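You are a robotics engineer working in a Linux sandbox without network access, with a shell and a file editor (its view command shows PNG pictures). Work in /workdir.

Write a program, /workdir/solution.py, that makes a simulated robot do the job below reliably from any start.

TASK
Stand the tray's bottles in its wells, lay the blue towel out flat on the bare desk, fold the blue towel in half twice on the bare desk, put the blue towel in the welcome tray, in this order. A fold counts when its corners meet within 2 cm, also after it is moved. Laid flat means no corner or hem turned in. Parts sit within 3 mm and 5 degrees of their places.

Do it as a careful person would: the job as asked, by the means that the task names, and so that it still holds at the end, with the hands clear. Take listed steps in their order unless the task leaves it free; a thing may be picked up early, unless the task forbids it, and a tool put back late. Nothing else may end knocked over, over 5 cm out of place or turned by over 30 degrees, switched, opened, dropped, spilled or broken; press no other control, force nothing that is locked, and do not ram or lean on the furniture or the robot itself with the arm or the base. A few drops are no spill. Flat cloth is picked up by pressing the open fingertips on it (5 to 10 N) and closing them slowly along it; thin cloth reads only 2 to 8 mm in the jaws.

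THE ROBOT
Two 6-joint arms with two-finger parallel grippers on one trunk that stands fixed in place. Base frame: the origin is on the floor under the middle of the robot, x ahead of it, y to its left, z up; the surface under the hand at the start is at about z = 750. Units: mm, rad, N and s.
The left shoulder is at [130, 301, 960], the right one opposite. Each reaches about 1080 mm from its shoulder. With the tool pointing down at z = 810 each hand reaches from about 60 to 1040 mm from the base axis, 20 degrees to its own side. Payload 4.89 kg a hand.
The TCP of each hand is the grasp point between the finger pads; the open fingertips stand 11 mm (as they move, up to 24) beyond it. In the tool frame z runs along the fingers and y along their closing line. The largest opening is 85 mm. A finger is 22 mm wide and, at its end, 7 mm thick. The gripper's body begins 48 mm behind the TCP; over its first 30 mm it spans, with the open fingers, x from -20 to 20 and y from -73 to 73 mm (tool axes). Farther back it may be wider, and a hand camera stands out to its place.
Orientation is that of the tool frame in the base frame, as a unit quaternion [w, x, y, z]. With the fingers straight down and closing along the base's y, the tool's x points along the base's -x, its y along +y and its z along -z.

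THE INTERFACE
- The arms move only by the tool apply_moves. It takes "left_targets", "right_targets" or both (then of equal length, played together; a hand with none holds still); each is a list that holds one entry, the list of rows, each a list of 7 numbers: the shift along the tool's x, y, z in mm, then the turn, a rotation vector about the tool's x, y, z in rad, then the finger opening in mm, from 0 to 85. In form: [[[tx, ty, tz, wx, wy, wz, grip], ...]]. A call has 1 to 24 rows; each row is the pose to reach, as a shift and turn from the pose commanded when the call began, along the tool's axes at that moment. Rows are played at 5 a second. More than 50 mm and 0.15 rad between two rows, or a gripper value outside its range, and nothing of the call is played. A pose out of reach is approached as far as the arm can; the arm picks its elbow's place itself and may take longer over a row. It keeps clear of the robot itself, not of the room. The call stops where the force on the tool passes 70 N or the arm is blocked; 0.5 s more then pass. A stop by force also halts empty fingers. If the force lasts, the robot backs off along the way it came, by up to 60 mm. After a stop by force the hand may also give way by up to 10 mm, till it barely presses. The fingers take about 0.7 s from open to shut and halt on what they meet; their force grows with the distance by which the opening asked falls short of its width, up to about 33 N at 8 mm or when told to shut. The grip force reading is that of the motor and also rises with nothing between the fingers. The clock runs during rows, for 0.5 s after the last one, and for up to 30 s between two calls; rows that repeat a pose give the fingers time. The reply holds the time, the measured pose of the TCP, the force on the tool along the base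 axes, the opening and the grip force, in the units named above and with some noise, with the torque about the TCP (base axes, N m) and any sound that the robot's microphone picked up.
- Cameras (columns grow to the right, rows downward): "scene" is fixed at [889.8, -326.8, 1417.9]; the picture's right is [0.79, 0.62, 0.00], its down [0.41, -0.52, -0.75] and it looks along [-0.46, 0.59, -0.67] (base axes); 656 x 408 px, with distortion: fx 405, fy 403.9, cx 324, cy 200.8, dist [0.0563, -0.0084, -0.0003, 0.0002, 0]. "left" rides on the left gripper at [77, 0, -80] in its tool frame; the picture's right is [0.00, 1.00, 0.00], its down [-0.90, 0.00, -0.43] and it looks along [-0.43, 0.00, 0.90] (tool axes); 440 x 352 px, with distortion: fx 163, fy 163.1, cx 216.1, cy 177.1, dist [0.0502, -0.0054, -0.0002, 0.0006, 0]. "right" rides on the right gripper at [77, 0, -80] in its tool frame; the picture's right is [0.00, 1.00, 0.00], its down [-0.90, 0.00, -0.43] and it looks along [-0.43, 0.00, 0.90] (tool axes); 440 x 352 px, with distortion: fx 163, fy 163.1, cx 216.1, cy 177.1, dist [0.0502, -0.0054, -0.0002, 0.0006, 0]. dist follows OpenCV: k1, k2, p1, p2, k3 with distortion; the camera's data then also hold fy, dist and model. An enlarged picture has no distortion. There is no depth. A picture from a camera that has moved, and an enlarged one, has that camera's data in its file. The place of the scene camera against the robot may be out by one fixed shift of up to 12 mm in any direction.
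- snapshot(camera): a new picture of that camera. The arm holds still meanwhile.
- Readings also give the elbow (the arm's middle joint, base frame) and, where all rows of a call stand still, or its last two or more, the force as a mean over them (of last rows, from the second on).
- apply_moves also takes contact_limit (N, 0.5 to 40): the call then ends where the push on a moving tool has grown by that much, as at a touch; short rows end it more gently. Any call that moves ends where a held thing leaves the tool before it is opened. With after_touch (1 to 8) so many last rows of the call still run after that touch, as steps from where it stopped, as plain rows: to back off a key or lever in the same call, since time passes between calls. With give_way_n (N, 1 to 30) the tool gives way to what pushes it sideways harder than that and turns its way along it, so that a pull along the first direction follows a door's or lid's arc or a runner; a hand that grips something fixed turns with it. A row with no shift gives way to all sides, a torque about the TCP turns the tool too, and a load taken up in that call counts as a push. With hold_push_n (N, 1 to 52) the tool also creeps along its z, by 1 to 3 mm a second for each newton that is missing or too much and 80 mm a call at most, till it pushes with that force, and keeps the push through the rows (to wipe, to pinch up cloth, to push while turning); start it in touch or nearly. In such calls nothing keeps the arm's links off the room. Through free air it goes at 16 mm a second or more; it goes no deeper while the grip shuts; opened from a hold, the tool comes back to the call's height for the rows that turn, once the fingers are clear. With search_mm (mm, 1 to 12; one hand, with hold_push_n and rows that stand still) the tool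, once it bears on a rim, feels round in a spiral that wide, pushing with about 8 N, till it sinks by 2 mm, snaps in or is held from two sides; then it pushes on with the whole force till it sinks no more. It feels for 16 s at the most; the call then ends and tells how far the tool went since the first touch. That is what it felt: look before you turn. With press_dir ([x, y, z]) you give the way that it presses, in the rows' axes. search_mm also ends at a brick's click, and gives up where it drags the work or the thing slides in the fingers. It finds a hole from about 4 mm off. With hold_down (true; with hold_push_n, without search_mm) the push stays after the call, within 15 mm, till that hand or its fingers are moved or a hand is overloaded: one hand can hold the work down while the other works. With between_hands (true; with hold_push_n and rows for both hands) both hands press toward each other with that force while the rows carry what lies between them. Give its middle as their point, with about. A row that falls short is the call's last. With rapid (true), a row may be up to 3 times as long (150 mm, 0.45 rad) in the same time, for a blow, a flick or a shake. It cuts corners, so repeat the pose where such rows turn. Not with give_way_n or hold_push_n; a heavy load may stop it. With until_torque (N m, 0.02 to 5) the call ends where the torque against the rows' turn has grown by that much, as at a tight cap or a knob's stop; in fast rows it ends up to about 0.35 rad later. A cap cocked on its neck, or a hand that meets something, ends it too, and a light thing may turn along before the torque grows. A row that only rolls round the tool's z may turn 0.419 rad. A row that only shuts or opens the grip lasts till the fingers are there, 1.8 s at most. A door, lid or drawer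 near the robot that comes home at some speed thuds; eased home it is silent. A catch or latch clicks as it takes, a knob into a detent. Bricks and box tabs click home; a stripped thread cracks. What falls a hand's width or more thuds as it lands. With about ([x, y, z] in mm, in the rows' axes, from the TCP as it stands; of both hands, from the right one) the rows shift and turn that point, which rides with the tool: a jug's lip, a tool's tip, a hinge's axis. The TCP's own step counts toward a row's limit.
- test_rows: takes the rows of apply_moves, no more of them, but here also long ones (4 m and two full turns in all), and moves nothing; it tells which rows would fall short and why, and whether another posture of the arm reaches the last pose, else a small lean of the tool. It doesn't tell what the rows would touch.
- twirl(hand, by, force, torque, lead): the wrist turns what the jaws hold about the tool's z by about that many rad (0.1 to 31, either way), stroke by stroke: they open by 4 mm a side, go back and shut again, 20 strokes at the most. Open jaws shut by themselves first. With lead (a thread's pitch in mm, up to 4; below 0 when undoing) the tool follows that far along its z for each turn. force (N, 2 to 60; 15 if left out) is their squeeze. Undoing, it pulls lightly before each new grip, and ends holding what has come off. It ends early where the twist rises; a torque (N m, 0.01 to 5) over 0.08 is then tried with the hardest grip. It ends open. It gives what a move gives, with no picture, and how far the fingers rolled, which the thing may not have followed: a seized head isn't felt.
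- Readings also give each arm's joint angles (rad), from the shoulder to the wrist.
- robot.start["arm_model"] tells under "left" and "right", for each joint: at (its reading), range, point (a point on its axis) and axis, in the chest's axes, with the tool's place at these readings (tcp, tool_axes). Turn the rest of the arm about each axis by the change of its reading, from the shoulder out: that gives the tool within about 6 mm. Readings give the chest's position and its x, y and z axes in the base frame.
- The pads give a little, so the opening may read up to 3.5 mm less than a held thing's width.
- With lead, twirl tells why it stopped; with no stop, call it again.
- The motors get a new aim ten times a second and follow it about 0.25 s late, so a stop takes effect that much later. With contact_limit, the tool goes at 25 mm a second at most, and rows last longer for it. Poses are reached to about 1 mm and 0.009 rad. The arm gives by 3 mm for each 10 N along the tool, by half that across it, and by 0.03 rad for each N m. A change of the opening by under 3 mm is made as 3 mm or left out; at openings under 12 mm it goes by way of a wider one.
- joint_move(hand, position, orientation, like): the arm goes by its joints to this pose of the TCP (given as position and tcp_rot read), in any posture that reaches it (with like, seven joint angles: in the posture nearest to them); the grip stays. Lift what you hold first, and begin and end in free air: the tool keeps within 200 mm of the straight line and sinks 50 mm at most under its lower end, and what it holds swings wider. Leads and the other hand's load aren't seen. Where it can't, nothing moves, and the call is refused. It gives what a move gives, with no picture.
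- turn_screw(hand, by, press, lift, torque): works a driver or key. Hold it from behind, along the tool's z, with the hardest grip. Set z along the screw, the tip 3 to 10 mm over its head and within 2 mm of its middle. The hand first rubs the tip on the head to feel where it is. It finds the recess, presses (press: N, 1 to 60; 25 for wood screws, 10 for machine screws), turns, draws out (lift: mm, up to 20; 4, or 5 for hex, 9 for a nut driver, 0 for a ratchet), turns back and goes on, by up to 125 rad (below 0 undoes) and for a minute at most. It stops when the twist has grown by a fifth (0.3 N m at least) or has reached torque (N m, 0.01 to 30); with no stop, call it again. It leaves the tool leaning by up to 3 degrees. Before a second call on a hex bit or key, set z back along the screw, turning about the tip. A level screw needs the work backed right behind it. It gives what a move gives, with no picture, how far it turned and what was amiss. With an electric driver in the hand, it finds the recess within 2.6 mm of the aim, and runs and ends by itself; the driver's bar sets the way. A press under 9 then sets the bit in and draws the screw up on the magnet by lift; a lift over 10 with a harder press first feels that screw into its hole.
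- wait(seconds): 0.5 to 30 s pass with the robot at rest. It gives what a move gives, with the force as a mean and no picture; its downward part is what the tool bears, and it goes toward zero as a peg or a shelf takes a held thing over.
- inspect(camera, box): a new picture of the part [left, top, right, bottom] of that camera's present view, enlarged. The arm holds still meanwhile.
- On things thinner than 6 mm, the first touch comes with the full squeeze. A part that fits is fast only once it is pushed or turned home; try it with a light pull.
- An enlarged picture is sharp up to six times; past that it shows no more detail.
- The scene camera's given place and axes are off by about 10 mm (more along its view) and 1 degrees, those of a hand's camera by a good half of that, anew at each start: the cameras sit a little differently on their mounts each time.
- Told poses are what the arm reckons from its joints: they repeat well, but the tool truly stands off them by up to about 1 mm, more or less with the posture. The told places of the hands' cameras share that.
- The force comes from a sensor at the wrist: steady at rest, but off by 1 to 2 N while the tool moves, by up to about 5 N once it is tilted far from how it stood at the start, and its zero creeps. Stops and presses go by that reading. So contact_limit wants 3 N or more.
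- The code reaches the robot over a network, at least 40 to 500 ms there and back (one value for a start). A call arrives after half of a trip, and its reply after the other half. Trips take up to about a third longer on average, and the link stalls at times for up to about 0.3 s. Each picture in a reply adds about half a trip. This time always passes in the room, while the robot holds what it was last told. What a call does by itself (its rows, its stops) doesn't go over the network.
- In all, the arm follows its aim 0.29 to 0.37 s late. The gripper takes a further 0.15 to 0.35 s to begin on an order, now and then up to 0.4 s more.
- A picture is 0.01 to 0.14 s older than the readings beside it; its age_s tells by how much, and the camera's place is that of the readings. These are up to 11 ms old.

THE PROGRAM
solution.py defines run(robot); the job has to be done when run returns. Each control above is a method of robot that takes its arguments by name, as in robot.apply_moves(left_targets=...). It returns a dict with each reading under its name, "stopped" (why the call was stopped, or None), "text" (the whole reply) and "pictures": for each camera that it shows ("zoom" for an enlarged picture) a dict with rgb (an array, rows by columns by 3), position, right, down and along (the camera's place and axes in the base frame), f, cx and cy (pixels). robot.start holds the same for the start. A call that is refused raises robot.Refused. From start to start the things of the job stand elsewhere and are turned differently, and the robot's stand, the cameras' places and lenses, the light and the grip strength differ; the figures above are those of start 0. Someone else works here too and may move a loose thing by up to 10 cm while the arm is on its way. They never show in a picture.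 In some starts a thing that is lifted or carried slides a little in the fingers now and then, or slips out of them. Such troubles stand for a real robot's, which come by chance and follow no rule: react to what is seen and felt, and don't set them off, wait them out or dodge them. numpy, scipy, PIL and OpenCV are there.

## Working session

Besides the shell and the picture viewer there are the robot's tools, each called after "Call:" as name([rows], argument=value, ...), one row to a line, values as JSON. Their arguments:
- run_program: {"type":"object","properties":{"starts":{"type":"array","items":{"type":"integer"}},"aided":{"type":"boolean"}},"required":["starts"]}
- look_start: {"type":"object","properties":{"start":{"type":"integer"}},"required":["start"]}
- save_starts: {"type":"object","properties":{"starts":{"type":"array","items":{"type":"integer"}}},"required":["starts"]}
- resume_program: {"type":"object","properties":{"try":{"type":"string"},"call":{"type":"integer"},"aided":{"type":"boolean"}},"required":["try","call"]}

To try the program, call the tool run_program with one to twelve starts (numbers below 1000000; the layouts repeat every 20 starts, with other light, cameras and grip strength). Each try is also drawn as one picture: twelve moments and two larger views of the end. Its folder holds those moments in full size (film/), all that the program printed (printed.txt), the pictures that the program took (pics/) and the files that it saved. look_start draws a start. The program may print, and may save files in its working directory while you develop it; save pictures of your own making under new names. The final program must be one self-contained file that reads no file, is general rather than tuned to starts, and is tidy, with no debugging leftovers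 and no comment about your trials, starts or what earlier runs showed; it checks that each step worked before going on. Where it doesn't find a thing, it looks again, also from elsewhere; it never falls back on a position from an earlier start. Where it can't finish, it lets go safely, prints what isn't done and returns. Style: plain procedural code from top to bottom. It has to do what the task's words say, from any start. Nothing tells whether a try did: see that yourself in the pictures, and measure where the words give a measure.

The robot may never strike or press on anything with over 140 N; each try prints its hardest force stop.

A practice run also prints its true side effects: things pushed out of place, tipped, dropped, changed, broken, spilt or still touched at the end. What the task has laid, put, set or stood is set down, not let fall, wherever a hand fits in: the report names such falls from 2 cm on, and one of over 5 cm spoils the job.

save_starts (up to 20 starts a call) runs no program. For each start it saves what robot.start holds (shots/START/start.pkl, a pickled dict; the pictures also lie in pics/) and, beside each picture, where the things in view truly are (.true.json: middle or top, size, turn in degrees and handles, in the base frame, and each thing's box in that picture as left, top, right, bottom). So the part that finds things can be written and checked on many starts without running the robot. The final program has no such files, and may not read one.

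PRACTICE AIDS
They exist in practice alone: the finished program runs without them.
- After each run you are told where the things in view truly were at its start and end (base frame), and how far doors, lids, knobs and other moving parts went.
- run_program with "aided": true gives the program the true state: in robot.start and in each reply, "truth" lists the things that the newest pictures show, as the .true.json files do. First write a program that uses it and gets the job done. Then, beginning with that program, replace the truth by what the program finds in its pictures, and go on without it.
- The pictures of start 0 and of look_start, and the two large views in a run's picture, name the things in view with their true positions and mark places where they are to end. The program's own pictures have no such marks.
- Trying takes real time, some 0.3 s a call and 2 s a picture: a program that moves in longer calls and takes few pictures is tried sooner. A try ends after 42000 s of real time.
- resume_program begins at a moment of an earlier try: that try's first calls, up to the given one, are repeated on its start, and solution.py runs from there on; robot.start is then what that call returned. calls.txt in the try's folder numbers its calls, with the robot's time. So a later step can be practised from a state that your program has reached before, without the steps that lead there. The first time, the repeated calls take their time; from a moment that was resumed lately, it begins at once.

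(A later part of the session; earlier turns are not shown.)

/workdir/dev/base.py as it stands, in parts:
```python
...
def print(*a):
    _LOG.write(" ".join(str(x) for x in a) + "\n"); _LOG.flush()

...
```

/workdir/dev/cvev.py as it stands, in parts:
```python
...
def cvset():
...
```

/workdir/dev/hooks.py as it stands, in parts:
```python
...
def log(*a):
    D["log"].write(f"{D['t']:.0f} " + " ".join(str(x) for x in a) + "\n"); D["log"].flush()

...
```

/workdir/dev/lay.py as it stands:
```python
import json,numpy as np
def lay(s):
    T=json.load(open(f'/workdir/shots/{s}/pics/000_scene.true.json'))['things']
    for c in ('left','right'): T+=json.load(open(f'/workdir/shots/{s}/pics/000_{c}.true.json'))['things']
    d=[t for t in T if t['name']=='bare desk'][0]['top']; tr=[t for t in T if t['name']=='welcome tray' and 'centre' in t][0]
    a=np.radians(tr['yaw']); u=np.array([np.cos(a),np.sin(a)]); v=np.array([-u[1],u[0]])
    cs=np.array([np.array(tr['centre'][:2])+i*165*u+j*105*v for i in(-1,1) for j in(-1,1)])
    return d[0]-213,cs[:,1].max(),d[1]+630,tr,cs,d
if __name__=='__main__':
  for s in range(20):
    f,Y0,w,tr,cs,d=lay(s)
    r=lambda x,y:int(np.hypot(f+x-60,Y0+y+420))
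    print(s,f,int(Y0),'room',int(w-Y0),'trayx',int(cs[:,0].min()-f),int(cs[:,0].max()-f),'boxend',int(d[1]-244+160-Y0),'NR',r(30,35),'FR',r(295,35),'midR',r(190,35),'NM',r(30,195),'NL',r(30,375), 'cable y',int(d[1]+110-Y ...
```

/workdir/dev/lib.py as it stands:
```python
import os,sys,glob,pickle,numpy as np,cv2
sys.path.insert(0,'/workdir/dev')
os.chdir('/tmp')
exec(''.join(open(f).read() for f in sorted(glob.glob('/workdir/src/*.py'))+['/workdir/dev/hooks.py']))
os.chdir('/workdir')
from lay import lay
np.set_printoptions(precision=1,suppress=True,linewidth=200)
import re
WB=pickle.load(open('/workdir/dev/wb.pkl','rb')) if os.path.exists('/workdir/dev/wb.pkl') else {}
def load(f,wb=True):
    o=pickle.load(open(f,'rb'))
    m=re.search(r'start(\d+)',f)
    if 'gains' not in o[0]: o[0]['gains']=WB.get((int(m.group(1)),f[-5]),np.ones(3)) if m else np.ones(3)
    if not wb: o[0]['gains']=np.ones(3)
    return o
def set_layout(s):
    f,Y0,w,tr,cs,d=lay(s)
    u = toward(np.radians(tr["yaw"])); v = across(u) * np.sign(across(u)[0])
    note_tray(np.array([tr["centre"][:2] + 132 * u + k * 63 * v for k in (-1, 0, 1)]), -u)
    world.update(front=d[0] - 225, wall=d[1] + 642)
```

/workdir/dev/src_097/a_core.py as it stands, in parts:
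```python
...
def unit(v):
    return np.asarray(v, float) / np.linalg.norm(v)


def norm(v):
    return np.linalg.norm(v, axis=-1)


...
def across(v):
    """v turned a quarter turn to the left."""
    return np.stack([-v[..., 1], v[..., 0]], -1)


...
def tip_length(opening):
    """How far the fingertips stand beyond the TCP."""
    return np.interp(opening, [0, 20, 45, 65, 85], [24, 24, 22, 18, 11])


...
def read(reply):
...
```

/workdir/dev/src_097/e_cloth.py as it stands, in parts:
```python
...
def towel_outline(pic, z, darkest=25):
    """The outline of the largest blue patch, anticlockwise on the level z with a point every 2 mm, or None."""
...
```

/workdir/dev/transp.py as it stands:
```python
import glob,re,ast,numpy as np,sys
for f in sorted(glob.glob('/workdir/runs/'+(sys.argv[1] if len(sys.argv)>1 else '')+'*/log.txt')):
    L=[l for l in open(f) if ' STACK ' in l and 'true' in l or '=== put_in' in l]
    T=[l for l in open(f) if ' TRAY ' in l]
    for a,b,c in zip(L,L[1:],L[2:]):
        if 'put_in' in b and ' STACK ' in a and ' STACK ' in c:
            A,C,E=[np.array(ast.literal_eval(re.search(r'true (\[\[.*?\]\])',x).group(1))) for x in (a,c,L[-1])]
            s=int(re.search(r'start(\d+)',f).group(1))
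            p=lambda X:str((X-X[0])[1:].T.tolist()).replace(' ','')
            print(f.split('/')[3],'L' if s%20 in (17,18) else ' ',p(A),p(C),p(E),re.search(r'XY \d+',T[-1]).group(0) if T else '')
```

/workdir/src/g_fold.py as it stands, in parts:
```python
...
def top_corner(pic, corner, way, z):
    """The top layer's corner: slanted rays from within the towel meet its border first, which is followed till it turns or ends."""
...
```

```bash
cd /workdir; python3 dev/transp.py 098; for d in runs/098_*; do echo $d; grep -E "FOLD1| STACK |stroked|=== put_in" $d/log.txt | sed -e 's/call.*top-bottom//' -e 's/ l\[.*o=85.[0-9]//' | tr -d ',' | cut -c1-130; done
```

```text
098_start400   [[-3,0,1],[-6,-5,0]] [[0,1,-15],[-5,-4,-6]] [[4,6,-3],[-2,-1,1]] XY 10
098_start401   [[-4,-4,-8],[-9,-4,-4]] [[-2,-15,-29],[-8,-5,-13]] [[6,2,-1],[-3,2,-1]] XY 8
098_start403   [[-5,-5,-3],[-5,-5,-5]] [[-2,-11,-24],[-4,-5,-13]] [[6,7,0],[1,9,8]] XY 9
098_start406   [[-4,-2,-2],[-7,-9,0]] [[-2,-9,-23],[-6,-10,-10]] [[2,1,-6],[-3,-4,-1]] XY 10
098_start407   [[4,9,0],[9,0,2]] [[2,-8,-18],[7,-3,-7]] [[15,11,4],[14,8,7]] XY 20
098_start408   [[-5,-5,-6],[-12,-7,-7]] [[-5,-5,-21],[-9,-4,-9]] [[5,8,-2],[-3,2,4]] XY 9
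098_start409   [[2,16,11],[-4,6,13]] [[2,8,-5],[-4,0,1]] [[2,8,0],[-2,6,10]] XY 11
098_start410   [[0,8,-1],[-7,3,-4]] [[0,3,-12],[-6,-4,-11]] [[5,20,6],[-1,14,13]] XY 24
098_start411   [[0,-2,-2],[-4,-4,-1]] [[1,-8,-22],[-4,-4,-7]] [[14,10,5],[4,7,8]] XY 14
098_start414   [[-1,4,0],[-4,0,0]] [[0,-3,-16],[-5,-3,-6]] [[5,6,-4],[-4,-1,-1]] XY 11
098_start417 L [[1,12,5],[-7,-11,-6]] [[7,6,-20],[-7,-12,-20]] [[-24,5,-2],[-9,-1,7]] XY 30
098_start418 L [[1,-1,-2],[-5,-9,-4]] [[4,-3,-22],[-4,-1,-1]] [[17,17,4],[-1,4,5]] XY 18
runs/098_start400
308 FOLD1  [-1 -7] [-1 -7] z [3 4 9 11]
312 STACK [4 -1] true [[-393 5] [4 6] [3 -1] [-394 -2]] z [3 4 9 11] XY 398 3D 398
339 STACK [-21 3] true [[0 0] [-2 -6] [1 -4] [-16 2]] z [4 9 16 31] XY 18 3D 31
371 STACK [6 6] true [[6 6] [3 0] [6 1] [7 6]] z [3 9 15 25] XY 7 3D 22
390 === put_in_tray 184
441 STACK [-9 -3] true [[5 3] [5 -2] [6 -1] [-10 -3]] z [3 9 15 21] XY 17 3D 24
449 stroked [-12.  18.] 0.0 [0.3 -2.3 1.1]
457 STACK [-2 1] true [[0 0] [4 -2] [6 -1] [-3 1]] z [3 9 15 21] XY 9 3D 18
runs/098_start401
624 FOLD1  [-3 -5] [-4 -8] z [3 3 7 14]
628 STACK [4 -1] true [[6 8] [-391 1] [2 0] [-394 -4]] z [3 3 7 14] XY 400 3D 400
659 STACK [-21 8] true [[8 9] [3 0] [4 5] [-16 8]] z [3 8 17 29] XY 24 3D 35
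692 STACK [-1 4] true [[7 8] [3 -1] [3 4] [-1 4]] z [3 8 15 25] XY 10 3D 24
712 === put_in_tray 302
766 STACK [-23 -5] true [[5 7] [3 -1] [-10 2] [-24 -6]] z [3 8 14 22] XY 32 3D 37
776 stroked [-9. 23.] 0.0 [0.8 -2.8 3.7]
785 STACK [-6 2] true [[2 5] [4 -1] [-2 5] [-6 2]] z [3 8 14 23] XY 10 3D 22
795 stroked [-5. 12.] 0.0 [1.2 -0.6 1.9]
803 STACK [-1 3] true [[1 3] [7 0] [3 5] [0 2]] z [3 8 14 24] XY 7 3D 21
runs/098_start403
253 FOLD1  [0 -5] [-3 -7] z [3 4 8 10]
258 STACK [4 -1] true [[-393 1] [6 5] [-393 -4] [3 -2]] z [3 4 8 10] XY 399 3D 399
287 STACK [-19 5] true [[5 4] [2 -2] [1 0] [-17 4]] z [4 9 17 28] XY 22 3D 33
314 STACK [3 2] true [[7 5] [2 0] [2 0] [4 0]] z [4 6 16 24] XY 8 3D 21
333 === put_in_tray 160
382 STACK [-16 -9] true [[6 3] [4 -1] [-5 -2] [-18 -10]] z [4 9 16 21] XY 28 3D 33
391 stroked [-13.  21.] 0.0 l[182-55794]o=50.3 r[-94-7721059]o=84.7 [2.1 -2.2 2.3]
399 STACK [-7 -2] true [[-2 -2] [3 -2] [-1 0] [-8 -3]] z [4 9 17 22] XY 11 3D 19
408 stroked [-13.   7.] 0.0 l[172-54794]o=50.3 r[-94-7721059]o=84.7 [2.3 -0.3 1.6]
416 STACK [-3 5] true [[-4 -3] [2 -2] [3 6] [-4 5]] z [4 9 17 22] XY 11 3D 20
runs/098_start406
370 FOLD1  [-4 -5] [-5 -7] z [3 5 8 8]
374 STACK [3 -1] true [[-392 7] [6 7] [-396 2] [1 0]] z [3 5 8 8] XY 402 3D 402
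404 STACK [-21 -2] true [[-1 0] [-5 -6] [-3 -8] [-20 -2]] z [5 9 15 27] XY 19 3D 29
438 STACK [4 7] true [[6 7] [2 0] [4 -2] [4 7]] z [5 9 15 25] XY 9 3D 20
459 === put_in_tray 201
511 STACK [-16 -4] true [[5 6] [3 0] [-4 -4] [-18 -4]] z [4 10 17 22] XY 25 3D 30
521 stroked [-11.  22.] 0.0 [1.0 -2.4 1.9]
529 STACK [-6 1] true [[0 2] [2 -1] [1 -2] [-6 1]] z [3 9 16 22] XY 9 3D 20
runs/098_start407
431 FOLD1  [2 -8] [1 11] z [3 4 7 9]
436 STACK [4 9] true [[-396 7] [2 0] [-394 -1] [3 11]] z [3 4 7 9] XY 399 3D 399
466 STACK [-6 5] true [[1 0] [3 10] [1 1] [-8 6]] z [4 9 17 22] XY 12 3D 21
497 STACK [2 2] true [[0 0] [4 9] [9 0] [0 2]] z [3 8 18 22] XY 10 3D 19
518 === put_in_tray 218
574 STACK [-15 -8] true [[1 -1] [3 6] [-7 -4] [-17 -8]] z [4 9 16 19] XY 25 3D 27
585 stroked [-12.  22.] 0.0 l[169-46792]o=50.4 r[-41-9211061]o=84.8 [1.7 -2.5 2.2]
594 STACK [7 6] true [[2 -1] [17 13] [13 7] [6 6]] z [4 7 16 21] XY 21 3D 21
runs/098_start408
338 FOLD1  [1 -10] [-5 -11] z [3 5 9 9]
343 STACK [3 -1] true [[-390 3] [8 10] [-389 -7] [3 -1]] z [3 5 9 9] XY 398 3D 398
375 STACK [-20 8] true [[9 10] [4 -1] [4 4] [-15 9]] z [4 9 15 30] XY 24 3D 35
411 STACK [2 4] true [[9 10] [4 -2] [4 3] [3 3]] z [4 9 15 24] XY 13 3D 22
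432 === put_in_tray 181
489 STACK [-13 -1] true [[7 7] [2 -2] [2 3] [-14 -2]] z [4 9 15 21] XY 22 3D 28
500 stroked [-9. 23.] 0.0 [1.6 -0.2 1.8]
509 STACK [-8 0] true [[-1 3] [3 -3] [5 2] [-9 0]] z [3 9 15 21] XY 15 3D 20
520 stroked [-10.   8.] 0.0 [2.1 -0.6 2.0]
529 STACK [-3 5] true [[-2 1] [3 -2] [6 3] [-4 5]] z [3 9 15 22] XY 10 3D 19
runs/098_start409
409 FOLD1  [2 0] [2 -6] z [3 3 8 18]
413 STACK [3 -2] true [[1 4] [-395 -3] [3 -2] [-393 -3]] z [3 3 8 18] XY 398 3D 398
442 STACK [-16 3] true [[1 9] [3 3] [5 -2] [-14 0]] z [3 8 13 27] XY 19 3D 30
470 STACK [1 -1] true [[-1 9] [2 3] [5 -3] [0 -3]] z [3 8 13 24] XY 13 3D 24
497 STACK [-5 -2] true [[-8 4] [-5 -1] [5 -3] [-4 -5]] z [3 8 14 26] XY 15 3D 25
534 STACK [-7 -4] true [[-9 0] [-7 -6] [3 -3] [-5 -6]] z [3 8 12 28] XY 12 3D 26
561 STACK [9 4] true [[1 2] [3 -1] [16 11] [9 3]] z [3 9 11 23] XY 18 3D 22
588 STACK [-10 -12] true [[-13 -12] [-11 -16] [4 -2] [-10 -12]] z [3 9 11 23] XY 21 3D 21
616 STACK [1 5] true [[-12 -8] [-10 -12] [4 -2] [-1 5]] z [3 9 12 21] XY 20 3D 25
635 === put_in_tray 282
685 STACK [-2 4] true [[1 2] [3 -2] [9 2] [-4 3]] z [3 9 13 20] XY 13 3D 18
694 stroked [-1. 13.] 0.0 [0.9 -2.7 1.4]
702 STACK [1 -1] true [[-6 -2] [-2 -7] [5 -2] [-2 -1]] z [3 9 13 20] XY 11 3D 17
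711 stroked [-10.  -7.] 0.8 [2.4 1.4 2.0]
719 STACK [4 9] true [[1 -1] [3 -3] [9 5] [1 9]] z [3 9 14 21] XY 12 3D 21
runs/098_start410
318 FOLD1  [-1 -7] [-2 -7] z [3 3 7 11]
323 STACK [3 -2] true [[3 6] [-395 7] [1 -1] [-396 0]] z [3 3 7 11] XY 399 3D 399
352 STACK [-21 7] true [[3 6] [2 -1] [-4 -1] [-19 6]] z [3 7 18 28] XY 22 3D 33
384 STACK [-3 1] true [[2 7] [1 -1] [-5 -1] [-4 1]] z [3 8 15 24] XY 11 3D 23
411 STACK [-4 3] true [[2 6] [2 -1] [4 2] [-6 3]] z [3 8 18 23] XY 10 3D 22
438 STACK [3 2] true [[2 6] [2 -1] [10 9] [1 2]] z [3 8 13 22] XY 13 3D 19
457 === put_in_tray 207
509 STACK [-8 -6] true [[2 5] [2 -1] [5 1] [-10 -6]] z [3 8 14 20] XY 17 3D 24
518 stroked [-13.  18.] 0.0 [0.0 -1.0 1.4]
526 STACK [-7 -6] true [[-13 -7] [-6 -8] [5 -2] [-9 -6]] z [3 8 13 21] XY 19 3D 21
535 stroked [-16.   5.] 0.0 [1.6 -0.4 1.2]
543 STACK [6 14] true [[-5 0] [3 -1] [15 12] [4 15]] z [3 8 12 22] XY 23 3D 26
551 stroked [ 16. -13.] 0.8 [-1.4 2.1 1.8]
560 STACK [4 11] true [[4 10] [3 0] [17 14] [2 12]] z [3 8 12 21] XY 20 3D 20
568 stroked [14. -0.] 0.8 [-1.4 0.4 1.5]
576 STACK [-10 -8] true [[-10 -1] [-11 -12] [3 -1] [-13 -8]] z [3 7 12 21] XY 17 3D 20
585 stroked [-18.  10.] 1.6 [0.7 -1.3 1.8]
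593 STACK [8 10] true [[-2 2] [3 0] [18 11] [7 11]] z [3 9 10 21] XY 21 3D 23
602 stroked [ 11. -13.] 1.6 [-1.8 2.5 1.9]
610 STACK [-10 -6] true [[-8 -4] [-8 -11] [4 -1] [-12 -6]] z [3 8 13 21] XY 17 3D 19
619 stroked [-17.   9.] 1.6 [1.7 -0.4 1.4]
628 STACK [6 12] true [[-2 -1] [3 -2] [18 13] [4 12]] z [3 9 11 21] XY 24 3D 25
runs/098_start411
337 FOLD1  [1 -4] [-1 -3] z [3 3 9 9]
342 STACK [1 -4] true [[1 -1] [-397 2] [-396 -2] [0 -4]] z [3 3 9 9] XY 398 3D 398
373 STACK [-17 3] true [[1 -1] [1 -4] [-2 -3] [-15 2]] z [3 9 15 26] XY 17 3D 28
404 STACK [1 2] true [[3 2] [3 -2] [1 -2] [1 1]] z [3 9 15 24] XY 4 3D 21
424 === put_in_tray 177
478 STACK [-19 -4] true [[2 3] [3 -1] [-6 -1] [-20 -4]] z [3 9 15 22] XY 23 3D 30
489 stroked [-7. 24.] 0.0 l[183-54793]o=50.0 r[59-7021061]o=84.8 [1.4 -3.2 2.6]
498 STACK [-9 -1] true [[-7 -2] [5 -1] [-3 0] [-9 -1]] z [3 9 15 23] XY 14 3D 20
508 stroked [-9. 10.] 0.0 l[174-49795]o=50.0 r[59-7021061]o=84.8 [1.2 -1.9 1.5]
517 STACK [-2 3] true [[-8 -6] [6 -2] [2 1] [-3 2]] z [3 9 15 23] XY 14 3D 22
runs/098_start414
343 FOLD1  [-2 -9] [0 -5] z [3 3 9 10]
348 STACK [3 -1] true [[3 3] [-393 8] [3 -2] [-395 -1]] z [3 3 9 10] XY 398 3D 398
381 STACK [-21 4] true [[-1 0] [-1 -4] [-4 -6] [-19 3]] z [3 9 16 27] XY 20 3D 31
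416 STACK [-2 0] true [[0 0] [1 -4] [-4 -6] [-2 -1]] z [3 9 14 24] XY 7 3D 21
446 STACK [2 4] true [[2 3] [1 -1] [6 3] [2 3]] z [3 9 14 23] XY 6 3D 20
467 === put_in_tray 194
521 STACK [-12 -2] true [[2 3] [2 -2] [-1 0] [-14 -3]] z [3 9 15 22] XY 17 3D 25
532 stroked [-10.  22.] 0.0 [0.9 -1.6 1.0]
540 STACK [-5 2] true [[-3 2] [2 -2] [3 1] [-7 1]] z [3 9 15 23] XY 10 3D 20
runs/098_start417
494 FOLD1  [-1 -8] [2 -6] z [3 3 6 8]
498 STACK [3 -1] true [[2 7] [-393 2] [-394 -6] [4 1]] z [3 3 6 8] XY 398 3D 398
529 STACK [-18 3] true [[1 7] [3 0] [1 -2] [-16 3]] z [3 8 25 26] XY 19 3D 29
557 STACK [-3 4] true [[1 6] [3 -1] [1 -4] [-2 3]] z [3 8 20 25] XY 10 3D 22
585 STACK [-1 4] true [[-7 11] [-6 4] [5 0] [-2 5]] z [3 8 12 23] XY 16 3D 21
605 === put_in_tray 270
659 STACK [-17 -9] true [[1 11] [8 4] [7 -1] [-19 -9]] z [3 8 15 21] XY 30 3D 34
669 stroked [-13.  21.] 0.0 [1.4 -1.6 1.1]
677 STACK [-11 -5] true [[-15 2] [2 2] [5 -1] [-13 -5]] z [3 4 11 22] XY 20 3D 24
686 stroked [-15.  11.] 0.0 [1.3 -1.3 0.1]
695 STACK [-7 -4] true [[-23 -7] [1 -1] [6 -2] [-8 -4]] z [3 4 11 22] XY 29 3D 30
709 stroked [-15.   4.] 0.0 [1.7 -1.0 0.8]
718 STACK [0 6] true [[1 -1] [-23 -10] [6 -2] [-1 6]] z [3 3 9 22] XY 30 3D 33
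runs/098_start418
339 FOLD1  [1 -9] [0 -5] z [3 3 8 8]
343 STACK [3 -1] true [[1 3] [-395 9] [-394 0] [1 -2]] z [3 3 8 8] XY 396 3D 396
371 STACK [-16 4] true [[2 2] [2 -2] [-1 -5] [-14 4]] z [3 9 16 28] XY 17 3D 30
403 STACK [1 1] true [[2 4] [3 -1] [1 -5] [0 0]] z [3 9 15 24] XY 9 3D 21
421 === put_in_tray 212
474 STACK [-21 1] true [[-2 3] [2 -1] [-5 2] [-24 2]] z [3 9 16 21] XY 26 3D 29
482 stroked [-3. 25.] 0.0 [0.1 -2.8 1.9]
491 STACK [-9 1] true [[-13 -1] [4 -2] [4 2] [-12 2]] z [3 10 16 21] XY 17 3D 22
499 stroked [-7. 11.] 0.0 [1.1 -1.4 1.3]
507 STACK [-5 3] true [[-13 -1] [4 -2] [4 3] [-9 4]] z [3 9 15 21] XY 18 3D 21
```

```bash
cd /workdir && cat > dev/creep.py <<'E'
exec(open('/workdir/dev/lib.py').read())
R=[]
for d in sorted(glob.glob('runs/*')):
    if d[5:8]<'060' or not os.path.exists(d+'/log.txt'): continue
    for l in open(d+'/log.txt'):
        m=re.search(r'FOLD1 call (\d+).*top-bottom \[(-?\d+), (-?\d+)\] \[(-?\d+), (-?\d+)\]',l)
        if not m: continue
        n=int(m.group(1))
        fs=[f for f in sorted(glob.glob(d+'/*.pkl')) if int(os.path.basename(f).split('_')[0])<n]
        if not fs: continue
        pic,tr,hd,w=load(fs[-1])
        if hd['left']['p'][2]>900 or hd['right']['p'][2]>900: continue
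        C=np.array([t for t in tr if t['name']=='blue towel'][0]['own_corners'])[:,:2]
        C=C[np.argsort(C[:,1])]
        out=[]
        for h,c in (('right',C[:2]),('left',C[2:])):
            tip=(hd[h]['p']+tip_length(36)*hd[h]['R'][:,2])[:2]
            c=c[np.argsort(c[:,0])]; u=unit(c[1]-c[0])
            out+=[(tip-c.mean(0))@u,abs((tip-c.mean(0))@across(u)),norm(c[1]-c[0])]
        R.append((d[5:],*out,int(m.group(3)),int(m.group(5))))
for r in sorted(R,key=lambda r:r[4]): print('%s  R off %.1f in %.0f side %.0f   L off %.1f in %.0f side %.0f  -> R %d L %d'%r)
E
python3 dev/creep.py
```

```text
076_start139  R off 1.1 in 18 side 289   L off -1.5 in 18 side 295  -> R -8 L -8
094_start218  R off -0.4 in 16 side 293   L off -0.8 in 19 side 288  -> R -6 L -7
094_start207  R off 4.2 in 18 side 293   L off -0.4 in 19 side 288  -> R -7 L -11
071_start122  R off 3.0 in 17 side 297   L off -0.2 in 17 side 290  -> R -6 L -7
076_start135  R off -1.2 in 17 side 293   L off -0.2 in 17 side 293  -> R -7 L -5
098_start411  R off 0.3 in 17 side 293   L off 0.2 in 21 side 293  -> R -4 L -3
094_start207  R off 4.9 in 16 side 286   L off 0.4 in 16 side 295  -> R -6 L -11
061_start17  R off 2.2 in 17 side 294   L off 0.4 in 18 side 284  -> R -7 L -13
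098_start408  R off 1.0 in 19 side 291   L off 0.5 in 19 side 292  -> R -10 L -11
076_start126  R off 0.8 in 17 side 289   L off 0.6 in 18 side 296  -> R -3 L -7
076_start137  R off 1.2 in 18 side 296   L off 1.0 in 18 side 291  -> R -5 L -6
094_start214  R off 2.1 in 18 side 295   L off 1.0 in 16 side 294  -> R -6 L -6
098_start400  R off 3.5 in 18 side 294   L off 1.0 in 16 side 289  -> R -7 L -7
076_start130  R off 2.7 in 18 side 296   L off 1.0 in 14 side 286  -> R -9 L -22
094_start209  R off 2.1 in 19 side 296   L off 1.2 in 16 side 292  -> R -6 L -6
098_start401  R off 4.5 in 18 side 294   L off 1.2 in 18 side 293  -> R -5 L -8
076_start120  R off 2.5 in 17 side 294   L off 1.3 in 19 side 286  -> R -5 L -6
091_start150  R off -0.3 in 17 side 294   L off 1.4 in 17 side 287  -> R -5 L -5
071_start125  R off 0.4 in 17 side 296   L off 1.4 in 17 side 288  -> R -7 L -9
098_start406  R off 1.7 in 18 side 299   L off 1.5 in 15 side 292  -> R -5 L -7
071_start124  R off 4.3 in 17 side 294   L off 1.6 in 18 side 291  -> R -6 L -4
098_start410  R off 5.6 in 16 side 295   L off 1.6 in 18 side 294  -> R -7 L -7
091_start147  R off 1.3 in 18 side 294   L off 1.7 in 19 side 287  -> R -9 L 15
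069_start115  R off 0.4 in 18 side 293   L off 1.7 in 16 side 294  -> R -3 L -5
069_start113  R off -0.5 in 17 side 296   L off 1.8 in 17 side 297  -> R -7 L -10
061_start0  R off 7.5 in 17 side 293   L off 1.8 in 18 side 286  -> R -2 L -7
091_start178  R off -0.6 in 18 side 296   L off 1.8 in 14 side 295  -> R -6 L -4
069_start119  R off 6.4 in 16 side 294   L off 2.0 in 17 side 296  -> R -6 L -10
098_start407  R off 1.0 in 18 side 293   L off 2.1 in 16 side 290  -> R -8 L 11
076_start132  R off 3.2 in 19 side 285   L off 2.1 in 18 side 290  -> R -5 L -10
098_start418  R off -4.1 in 17 side 292   L off 2.1 in 16 side 293  -> R -9 L -5
091_start143  R off 0.7 in 15 side 294   L off 2.1 in 19 side 292  -> R -7 L -8
069_start103  R off 1.9 in 15 side 291   L off 2.3 in 17 side 293  -> R -6 L -8
076_start131  R off 5.4 in 18 side 294   L off 2.4 in 16 side 292  -> R -5 L -7
098_start417  R off 2.9 in 16 side 288   L off 2.4 in 18 side 294  -> R -8 L -6
098_start409  R off -0.0 in 17 side 290   L off 2.4 in 18 side 294  -> R 0 L -6
061_start10  R off -0.2 in 16 side 294   L off 2.7 in 19 side 287  -> R -4 L -8
071_start121  R off 0.5 in 18 side 289   L off 2.7 in 17 side 294  -> R -6 L -12
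069_start101  R off 4.5 in 14 side 283   L off 2.8 in 20 side 291  -> R -5 L -7
094_start215  R off -0.4 in 16 side 297   L off 2.8 in 16 side 289  -> R -6 L -3
071_start128  R off -0.9 in 18 side 295   L off 2.8 in 16 side 293  -> R -6 L -4
098_start403  R off 2.3 in 18 side 290   L off 2.8 in 18 side 293  -> R -5 L -7
094_start217  R off 1.0 in 17 side 292   L off 2.8 in 17 side 297  -> R -6 L -6
069_start109  R off 3.6 in 18 side 296   L off 3.0 in 16 side 283  -> R -3 L -11
094_start202  R off -0.6 in 19 side 295   L off 3.0 in 16 side 293  -> R -7 L -5
094_start204  R off 3.5 in 18 side 295   L off 3.0 in 16 side 295  -> R -5 L -8
071_start127  R off 7.7 in 12 side 265   L off 3.1 in 19 side 289  -> R 20 L -6
091_start146  R off 2.9 in 18 side 295   L off 3.4 in 16 side 295  -> R -7 L -5
076_start136  R off 3.3 in 19 side 294   L off 3.4 in 20 side 295  -> R -3 L -5
094_start201  R off 1.2 in 19 side 293   L off 3.4 in 18 side 293  -> R -3 L -6
069_start113  R off 3.3 in 17 side 292   L off 3.4 in 18 side 292  -> R -4 L -5
076_start134  R off -0.3 in 17 side 295   L off 3.5 in 16 side 296  -> R -7 L -4
091_start156  R off 5.9 in 17 side 294   L off 3.5 in 19 side 291  -> R -7 L -2
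098_start414  R off 0.9 in 16 side 293   L off 3.5 in 18 side 291  -> R -9 L -5
091_start141  R off 1.7 in 18 side 288   L off 3.7 in 19 side 291  -> R -11 L -11
091_start177  R off 1.3 in 15 side 293   L off 3.8 in 16 side 291  -> R -10 L -9
076_start129  R off 0.2 in 19 side 295   L off 3.8 in 16 side 295  -> R -8 L -7
094_start212  R off 2.9 in 17 side 295   L off 3.9 in 17 side 288  -> R -7 L 17
069_start118  R off 0.9 in 16 side 286   L off 3.9 in 19 side 292  -> R -11 L -10
094_start219  R off 1.5 in 16 side 296   L off 4.3 in 16 side 291  -> R -8 L -5
```

```bash
cd /workdir && for d in runs/06[0-9]* runs/0[7-9]*; do [ -f $d/log.txt ] && grep -h FOLD1 $d/log.txt | sed "s/.*len/${d#runs/}/" ; done | tr -d ',[]' | awk '{print $1,"len",$2,"w",$4,$5,$6,"sides",$8,$9,$10,$11,"R",$15,$16,"L",$17,$18}' | sort -k18 -n | awk 'NR<=12 || NR%5==0 || NR>=74'
```

```text
076_start130 len 402 w 145 149 145 sides 400 143 403 138 R 8 -9 L 16 -22
061_start17 len 396 w 149 146 152 sides 398 148 396 151 R 5 -7 L 0 -13
071_start121 len 397 w 143 150 147 sides 400 141 404 135 R -3 -6 L -4 -12
069_start109 len 398 w 151 149 153 sides 395 148 403 151 R 3 -3 L 4 -11
091_start141 len 396 w 152 150 145 sides 401 132 399 151 R -4 -11 L -4 -11
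094_start207 len 397 w 143 150 151 sides 399 140 399 145 R -3 -7 L -1 -11
094_start207 len 399 w 152 150 145 sides 401 138 404 149 R 0 -6 L -3 -11
098_start408 len 397 w 151 149 141 sides 394 134 402 150 R 1 -10 L -5 -11
069_start113 len 397 w 143 150 141 sides 401 140 407 140 R 3 -7 L 2 -10
069_start118 len 395 w 144 151 147 sides 399 141 401 138 R -1 -11 L -3 -10
069_start119 len 400 w 145 150 144 sides 408 144 405 135 R -2 -6 L -1 -10
076_start132 len 394 w 141 149 146 sides 396 140 394 134 R -2 -5 L -6 -10
061_start10 len 400 w 142 152 149 sides 403 141 403 145 R -1 -4 L -1 -8
098_start401 len 399 w 151 151 136 sides 400 135 407 150 R -3 -5 L -4 -8
076_start129 len 398 w 147 149 149 sides 401 146 402 146 R -1 -8 L 0 -7
098_start406 len 401 w 141 150 150 sides 408 141 403 146 R -4 -5 L -5 -7
094_start201 len 400 w 151 147 148 sides 398 148 403 149 R -1 -3 L -1 -6
098_start417 len 399 w 152 150 139 sides 401 138 400 150 R -1 -8 L 2 -6
091_start146 len 400 w 148 151 147 sides 408 148 402 146 R -1 -7 L 2 -5
098_start418 len 398 w 144 151 151 sides 401 140 401 149 R 1 -9 L 0 -5
094_start215 len 400 w 147 150 151 sides 402 148 402 148 R -1 -6 L -3 -3
091_start147 len 398 w 151 146 146 sides 396 150 392 145 R 5 -9 L 2 15
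```

```bash
cd /workdir && rm /tmp/cv.pkl && cat > /tmp/bot3.py <<'E'
__name__='x'
exec(open('/workdir/dev/cvev.py').read())
S=cvset()
key=None
I=lambda v:str(np.round(v).astype(int).tolist()).replace(' ','')
for f,k,pic,c,way,z,t in S:
    if k=='f1l' or f[5:8]<'094': continue
    tr=load(f)[1]
    C=np.array([t for t in tr if t['name']=='blue towel'][0]['own_corners']); C=C[np.argsort(C[:,2])]
    A=np.c_[way,across(way)]
    if (f[5:17],k)!=key: key=(f[5:17],k); first=c; print(); print(*key,end=' ')
    top=top_corner(pic,c,way,z)
    print('lag',I((first-top)@A+[4,5]),'true',I((C[0,:2]-C[3,:2])@A),'mv',I((c-first)@A),'XY',round(norm(C[:,None,:2]-C[:,:2]).max()),end=' | ')
E
python3 /tmp/bot3.py | sort -k2,2 -s | cut -c1-200
```

```text
094_start201 desk lag [21,5] true [20,7] mv [0,0] XY 21 | lag [8,1] true [7,1] mv [-2,-1] XY 9 | 
094_start202 desk lag [19,1] true [18,2] mv [0,0] XY 18 | lag [7,5] true [5,5] mv [-1,-1] XY 10 | lag [7,5] true [5,5] mv [-2,-1] XY 10 | lag [12,2] true [8,1] mv [-3,-2] XY 9 | 
094_start204 desk lag [20,4] true [21,5] mv [0,0] XY 22 | lag [11,3] true [11,2] mv [-1,-2] XY 11 | lag [12,3] true [11,2] mv [-1,-2] XY 11 | lag [12,4] true [11,2] mv [-1,-2] XY 11 | lag [12,4] true 
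094_start207 desk lag [23,-5] true [22,0] mv [0,0] XY 22 | lag [8,2] true [8,6] mv [-2,0] XY 11 | 
094_start209 desk lag [8,0] true [10,0] mv [0,0] XY 12 | 
094_start212 desk lag [31,-5] true [26,-10] mv [0,0] XY 35 | lag [12,2] true [5,-1] mv [-4,1] XY 26 | lag [11,-1] true [6,-5] mv [-4,1] XY 17 | 
094_start214 desk lag [24,0] true [24,0] mv [0,0] XY 24 | lag [8,2] true [9,1] mv [1,2] XY 12 | 
094_start215 desk lag [31,-5] true [26,-9] mv [0,0] XY 27 | lag [15,0] true [10,-1] mv [-1,3] XY 10 | lag [15,-2] true [9,-7] mv [-3,1] XY 16 | lag [17,4] true [7,-5] mv [-7,-5] XY 11 | 
094_start217 desk lag [25,-3] true [23,-2] mv [0,0] XY 23 | lag [10,6] true [11,6] mv [4,6] XY 13 | lag [-1,-2] true [0,-5] mv [5,2] XY 18 | 
094_start218 desk lag [22,0] true [19,-1] mv [0,0] XY 19 | lag [9,3] true [7,6] mv [1,2] XY 9 | lag [2,-2] true [0,0] mv [1,1] XY 7 | 
094_start219 desk lag [17,-3] true [12,-1] mv [0,0] XY 17 | lag [4,3] true [2,4] mv [1,0] XY 12 | 
096_start212 desk lag [26,-2] true [20,-7] mv [0,0] XY 29 | lag [11,5] true [5,0] mv [-2,0] XY 23 | lag [7,0] true [0,-5] mv [-3,0] XY 16 | 
098_start400 desk lag [25,2] true [16,-2] mv [0,0] XY 18 | lag [8,6] true [-1,0] mv [-10,-6] XY 7 | 
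098_start401 desk lag [25,-3] true [24,1] mv [0,0] XY 24 | lag [11,5] true [8,4] mv [-6,-4] XY 10 | 
098_start403 desk lag [23,0] true [22,1] mv [0,0] XY 22 | lag [5,4] true [3,5] mv [-5,-1] XY 8 | 
098_start406 desk lag [25,7] true [19,2] mv [0,0] XY 19 | lag [8,5] true [2,0] mv [-8,-7] XY 9 | 
098_start407 desk lag [10,0] true [9,-6] mv [0,0] XY 12 | lag [7,5] true [0,-2] mv [-5,-2] XY 10 | 
098_start408 desk lag [24,-3] true [24,1] mv [0,0] XY 24 | lag [3,2] true [6,7] mv [-1,-1] XY 13 | 
098_start409 desk lag [20,2] true [15,9] mv [0,0] XY 19 | lag [3,4] true [-1,12] mv [0,2] XY 13 | lag [-1,1] true [-4,9] mv [10,7] XY 15 | lag [-3,-3] true [-4,6] mv [14,12] XY 12 | lag [-9,-6] true [
098_start410 desk lag [25,-2] true [22,0] mv [0,0] XY 22 | lag [8,4] true [6,6] mv [-1,0] XY 11 | lag [12,4] true [8,4] mv [-3,-2] XY 10 | lag [4,6] true [1,4] mv [-2,-2] XY 13 | 
098_start411 desk lag [21,2] true [16,-3] mv [0,0] XY 17 | lag [6,3] true [2,1] mv [-3,0] XY 4 | 
098_start414 desk lag [25,1] true [19,-2] mv [0,0] XY 20 | lag [8,4] true [2,1] mv [-2,1] XY 7 | lag [4,3] true [0,0] mv [-2,-1] XY 6 | 
098_start417 desk lag [22,2] true [17,4] mv [0,0] XY 19 | lag [10,3] true [3,3] mv [-3,-2] XY 10 | lag [-3,8] true [-5,6] mv [8,-7] XY 16 | 
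098_start418 desk lag [20,1] true [16,-2] mv [0,0] XY 17 | lag [5,5] true [2,4] mv [-2,0] XY 9 | 
094_start201 tray lag [30,6] true [31,6] mv [0,0] XY 31 | lag [10,1] true [11,1] mv [0,1] XY 14 | lag [5,-2] true [5,-3] mv [0,1] XY 11 | 
094_start202 tray lag [29,6] true [30,5] mv [0,0] XY 31 | lag [13,3] true [13,2] mv [2,2] XY 17 | lag [6,0] true [6,0] mv [1,1] XY 11 | 
094_start204 tray lag [36,7] true [39,8] mv [0,0] XY 40 | lag [18,2] true [18,6] mv [1,3] XY 19 | lag [6,-4] true [1,0] mv [1,8] XY 8 | 
094_start207 tray lag [32,8] true [34,12] mv [0,0] XY 36 | lag [12,3] true [13,7] mv [2,3] XY 17 | lag [13,4] true [14,8] mv [3,3] XY 18 | lag [9,1] true [10,6] mv [2,3] XY 14 | lag [6,0] true [8,5] m
094_start209 tray lag [28,10] true [31,10] mv [0,0] XY 33 | lag [7,4] true [11,4] mv [11,4] XY 21 | lag [-2,-1] true [1,-1] mv [10,5] XY 12 | 
094_start212 tray lag [28,8] true [27,2] mv [0,0] XY 34 | lag [7,3] true [5,-4] mv [-1,0] XY 21 | 
094_start214 tray lag [27,9] true [27,9] mv [0,0] XY 29 | lag [6,2] true [6,2] mv [7,2] XY 13 | lag [3,1] true [3,0] mv [9,3] XY 13 | lag [-6,-2] true [-6,-3] mv [11,5] XY 14 | 
094_start215 tray lag [29,3] true [30,-1] mv [0,0] XY 30 | lag [11,0] true [11,-3] mv [4,1] XY 17 | lag [4,0] true [5,-4] mv [4,0] XY 15 | 
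094_start217 tray lag [25,5] true [19,0] mv [0,0] XY 26 | lag [5,1] true [-1,-4] mv [7,1] XY 18 | lag [5,1] true [-1,-4] mv [7,1] XY 19 | lag [0,1] true [-6,-4] mv [7,1] XY 19 | 
094_start218 tray lag [25,-3] true [18,-1] mv [0,0] XY 26 | lag [8,1] true [1,3] mv [7,-1] XY 18 | lag [0,2] true [-7,5] mv [8,-1] XY 18 | 
094_start219 tray lag [14,11] true [16,12] mv [0,0] XY 20 | lag [0,1] true [2,1] mv [7,5] XY 17 | 
096_start212 tray lag [24,10] true [23,4] mv [0,0] XY 30 | lag [2,1] true [0,-6] mv [-2,0] XY 23 | 
098_start400 tray lag [13,8] true [15,6] mv [0,0] XY 17 | lag [1,1] true [3,-1] mv [5,3] XY 9 | 
098_start401 tray lag [27,10] true [30,13] mv [0,0] XY 32 | lag [6,2] true [8,4] mv [4,1] XY 10 | lag [-1,-1] true [1,1] mv [6,4] XY 7 | 
098_start403 tray lag [20,14] true [25,12] mv [0,0] XY 28 | lag [3,3] true [6,1] mv [9,5] XY 11 | lag [-3,-6] true [1,-8] mv [10,6] XY 11 | 
098_start406 tray lag [20,9] true [23,9] mv [0,0] XY 25 | lag [4,1] true [6,1] mv [6,3] XY 9 | 
098_start407 tray lag [19,13] true [18,7] mv [0,0] XY 25 | lag [-2,0] true [-4,-7] mv [-1,0] XY 21 | 
098_start408 tray lag [17,6] true [21,9] mv [0,0] XY 22 | lag [4,1] true [8,3] mv [8,4] XY 15 | lag [-2,-5] true [3,-3] mv [9,5] XY 10 | 
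098_start409 tray lag [6,1] true [5,-1] mv [0,0] XY 13 | lag [-3,2] true [-4,-1] mv [6,4] XY 11 | lag [0,-7] true [-1,-10] mv [0,3] XY 12 | 
098_start410 tray lag [12,11] true [12,12] mv [0,0] XY 17 | lag [-5,-1] true [-4,-1] mv [16,12] XY 19 | lag [-9,-15] true [-8,-16] mv [7,6] XY 23 | lag [1,-2] true [2,-2] mv [-1,-4] XY 20 | lag [2,7] 
098_start411 tray lag [23,9] true [22,6] mv [0,0] XY 23 | lag [3,1] true [2,-1] mv [10,5] XY 14 | lag [-4,-6] true [-4,-8] mv [10,8] XY 14 | 
098_start414 tray lag [16,7] true [15,6] mv [0,0] XY 17 | lag [5,2] true [4,1] mv [4,1] XY 10 | 
098_start417 tray lag [21,14] true [20,20] mv [0,0] XY 30 | lag [-3,1] true [-3,7] mv [18,9] XY 20 | lag [-15,-9] true [-14,-4] mv [26,18] XY 29 | lag [-22,-22] true [2,-7] mv [26,21] XY 30 | 
098_start418 tray lag [25,4] true [22,1] mv [0,0] XY 26 | lag [3,0] true [-1,-3] mv [10,4] XY 17 | lag [-1,-2] true [-4,-5] mv [11,4] XY 18 | 
```

```bash
cd /workdir && cat > /tmp/bot4.py <<'E'
__name__='x'
exec(open('/workdir/dev/cvev.py').read())
S=cvset()
key=None
I=lambda v:str(np.round(v).astype(int).tolist()).replace(' ','')
for f,k,pic,c,way,z,t in S:
    if k!='tray' or f[5:8]<'091': continue
    tr=load(f)[1]
    C=np.array([t for t in tr if t['name']=='blue towel'][0]['own_corners']); C=C[np.argsort(C[:,2])]
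    fs=sorted(glob.glob(os.path.dirname(f)+'/*.pkl')); sp=load(fs[fs.index(f)-1])[0]
    o=towel_outline(sp,768)
    A=np.c_[way,across(way)]
    if (f[5:17],k)!=key: key=(f[5:17],k); first=c; print(); print(*key,end=' ')
    L=(o-C[0,:2])@A
    far=L[(L[:,1]>10)&(L[:,1]<35),0].min()
    T=(C[:,:2]-C[0,:2])@A
    print('outer',round(-2*far+T[3,0]),'inner',round(-2*far+T[1,0]+T[2,0]),'front',round(L[(L[:,1]>0)&(L[:,1]<35),0].max()-T[:,0].max()),end=' | ')
E
python3 /tmp/bot4.py | cut -c1-200
```

```text
091_start141 tray outer 385 inner 397 front -1 | outer 383 inner 392 front 2 | outer 385 inner 391 front 2 | 
091_start143 tray outer 387 inner 403 front 0 | outer 386 inner 407 front 1 | outer 388 inner 401 front 1 | 
091_start146 tray outer 383 inner 397 front -1 | outer 382 inner 401 front 2 | outer 390 inner 400 front 2 | 
091_start147 tray outer 383 inner 394 front -1 | outer 385 inner 399 front 0 | 
091_start150 tray outer 387 inner 402 front 1 | outer 388 inner 396 front 2 | 
091_start156 tray outer 384 inner 397 front 1 | outer 384 inner 403 front 0 | outer 386 inner 403 front 0 | 
091_start177 tray outer 387 inner 418 front 0 | outer 385 inner 414 front 1 | outer 387 inner 405 front 1 | 
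091_start178 tray outer 384 inner 407 front 3 | outer 384 inner 412 front 4 | outer 384 inner 402 front 3 | 
094_start201 tray outer 387 inner 401 front 1 | outer 384 inner 392 front 2 | outer 385 inner 389 front 2 | 
094_start202 tray outer 383 inner 400 front 1 | outer 384 inner 399 front 3 | outer 385 inner 394 front 3 | 
094_start204 tray outer 384 inner 397 front -2 | outer 381 inner 390 front 3 | outer 381 inner 385 front 4 | 
094_start207 tray outer 384 inner 395 front 1 | outer 381 inner 390 front 3 | outer 381 inner 391 front 3 | outer 383 inner 390 front 2 | outer 383 inner 390 front 2 | 
094_start209 tray outer 384 inner 398 front -2 | outer 382 inner 403 front 0 | outer 389 inner 402 front 0 | 
094_start212 tray outer 388 inner 401 front -1 | outer 386 inner 401 front 1 | 
094_start214 tray outer 385 inner 398 front 0 | outer 388 inner 402 front 2 | outer 388 inner 405 front 1 | outer 386 inner 405 front 2 | 
094_start215 tray outer 389 inner 402 front 0 | outer 386 inner 390 front 0 | outer 384 inner 388 front 0 | 
094_start217 tray outer 385 inner 406 front 0 | outer 387 inner 414 front 1 | outer 387 inner 415 front 1 | outer 387 inner 411 front 1 | 
094_start218 tray outer 388 inner 407 front 0 | outer 388 inner 413 front -1 | outer 387 inner 407 front 0 | 
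094_start219 tray outer 388 inner 405 front 2 | outer 380 inner 403 front 3 | 
096_start212 tray outer 386 inner 396 front -1 | outer 385 inner 406 front 1 | 
098_start400 tray outer 390 inner 405 front 0 | outer 389 inner 402 front 0 | 
098_start401 tray outer 385 inner 397 front -1 | outer 384 inner 390 front 1 | outer 386 inner 395 front 2 | 
098_start403 tray outer 384 inner 396 front 0 | outer 386 inner 398 front 1 | outer 384 inner 397 front 2 | 
098_start406 tray outer 387 inner 399 front -1 | outer 385 inner 396 front 1 | 
098_start407 tray outer 388 inner 400 front -1 | outer 388 inner 411 front -1 | 
098_start408 tray outer 387 inner 398 front -3 | outer 385 inner 403 front 1 | outer 385 inner 400 front 1 | 
098_start409 tray outer 391 inner 407 front 1 | outer 389 inner 400 front 0 | outer 389 inner 400 front 0 | 
098_start410 tray outer 391 inner 407 front 1 | outer 385 inner 406 front 2 | outer 380 inner 399 front 2 | outer 382 inner 396 front 1 | outer 385 inner 400 front 1 | outer 381 inner 396 front 3 | ou
098_start411 tray outer 386 inner 401 front -1 | outer 389 inner 407 front 0 | outer 385 inner 403 front 2 | 
098_start414 tray outer 388 inner 402 front -2 | outer 387 inner 402 front 0 | 
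098_start417 tray outer 374 inner 407 front 4 | outer 381 inner 415 front 2 | outer 376 inner 414 front 1 | outer 399 inner 382 front 3 | 
098_start418 tray outer 384 inner 407 front 0 | outer 389 inner 422 front 2 | outer 387 inner 417 front 2 | 
```

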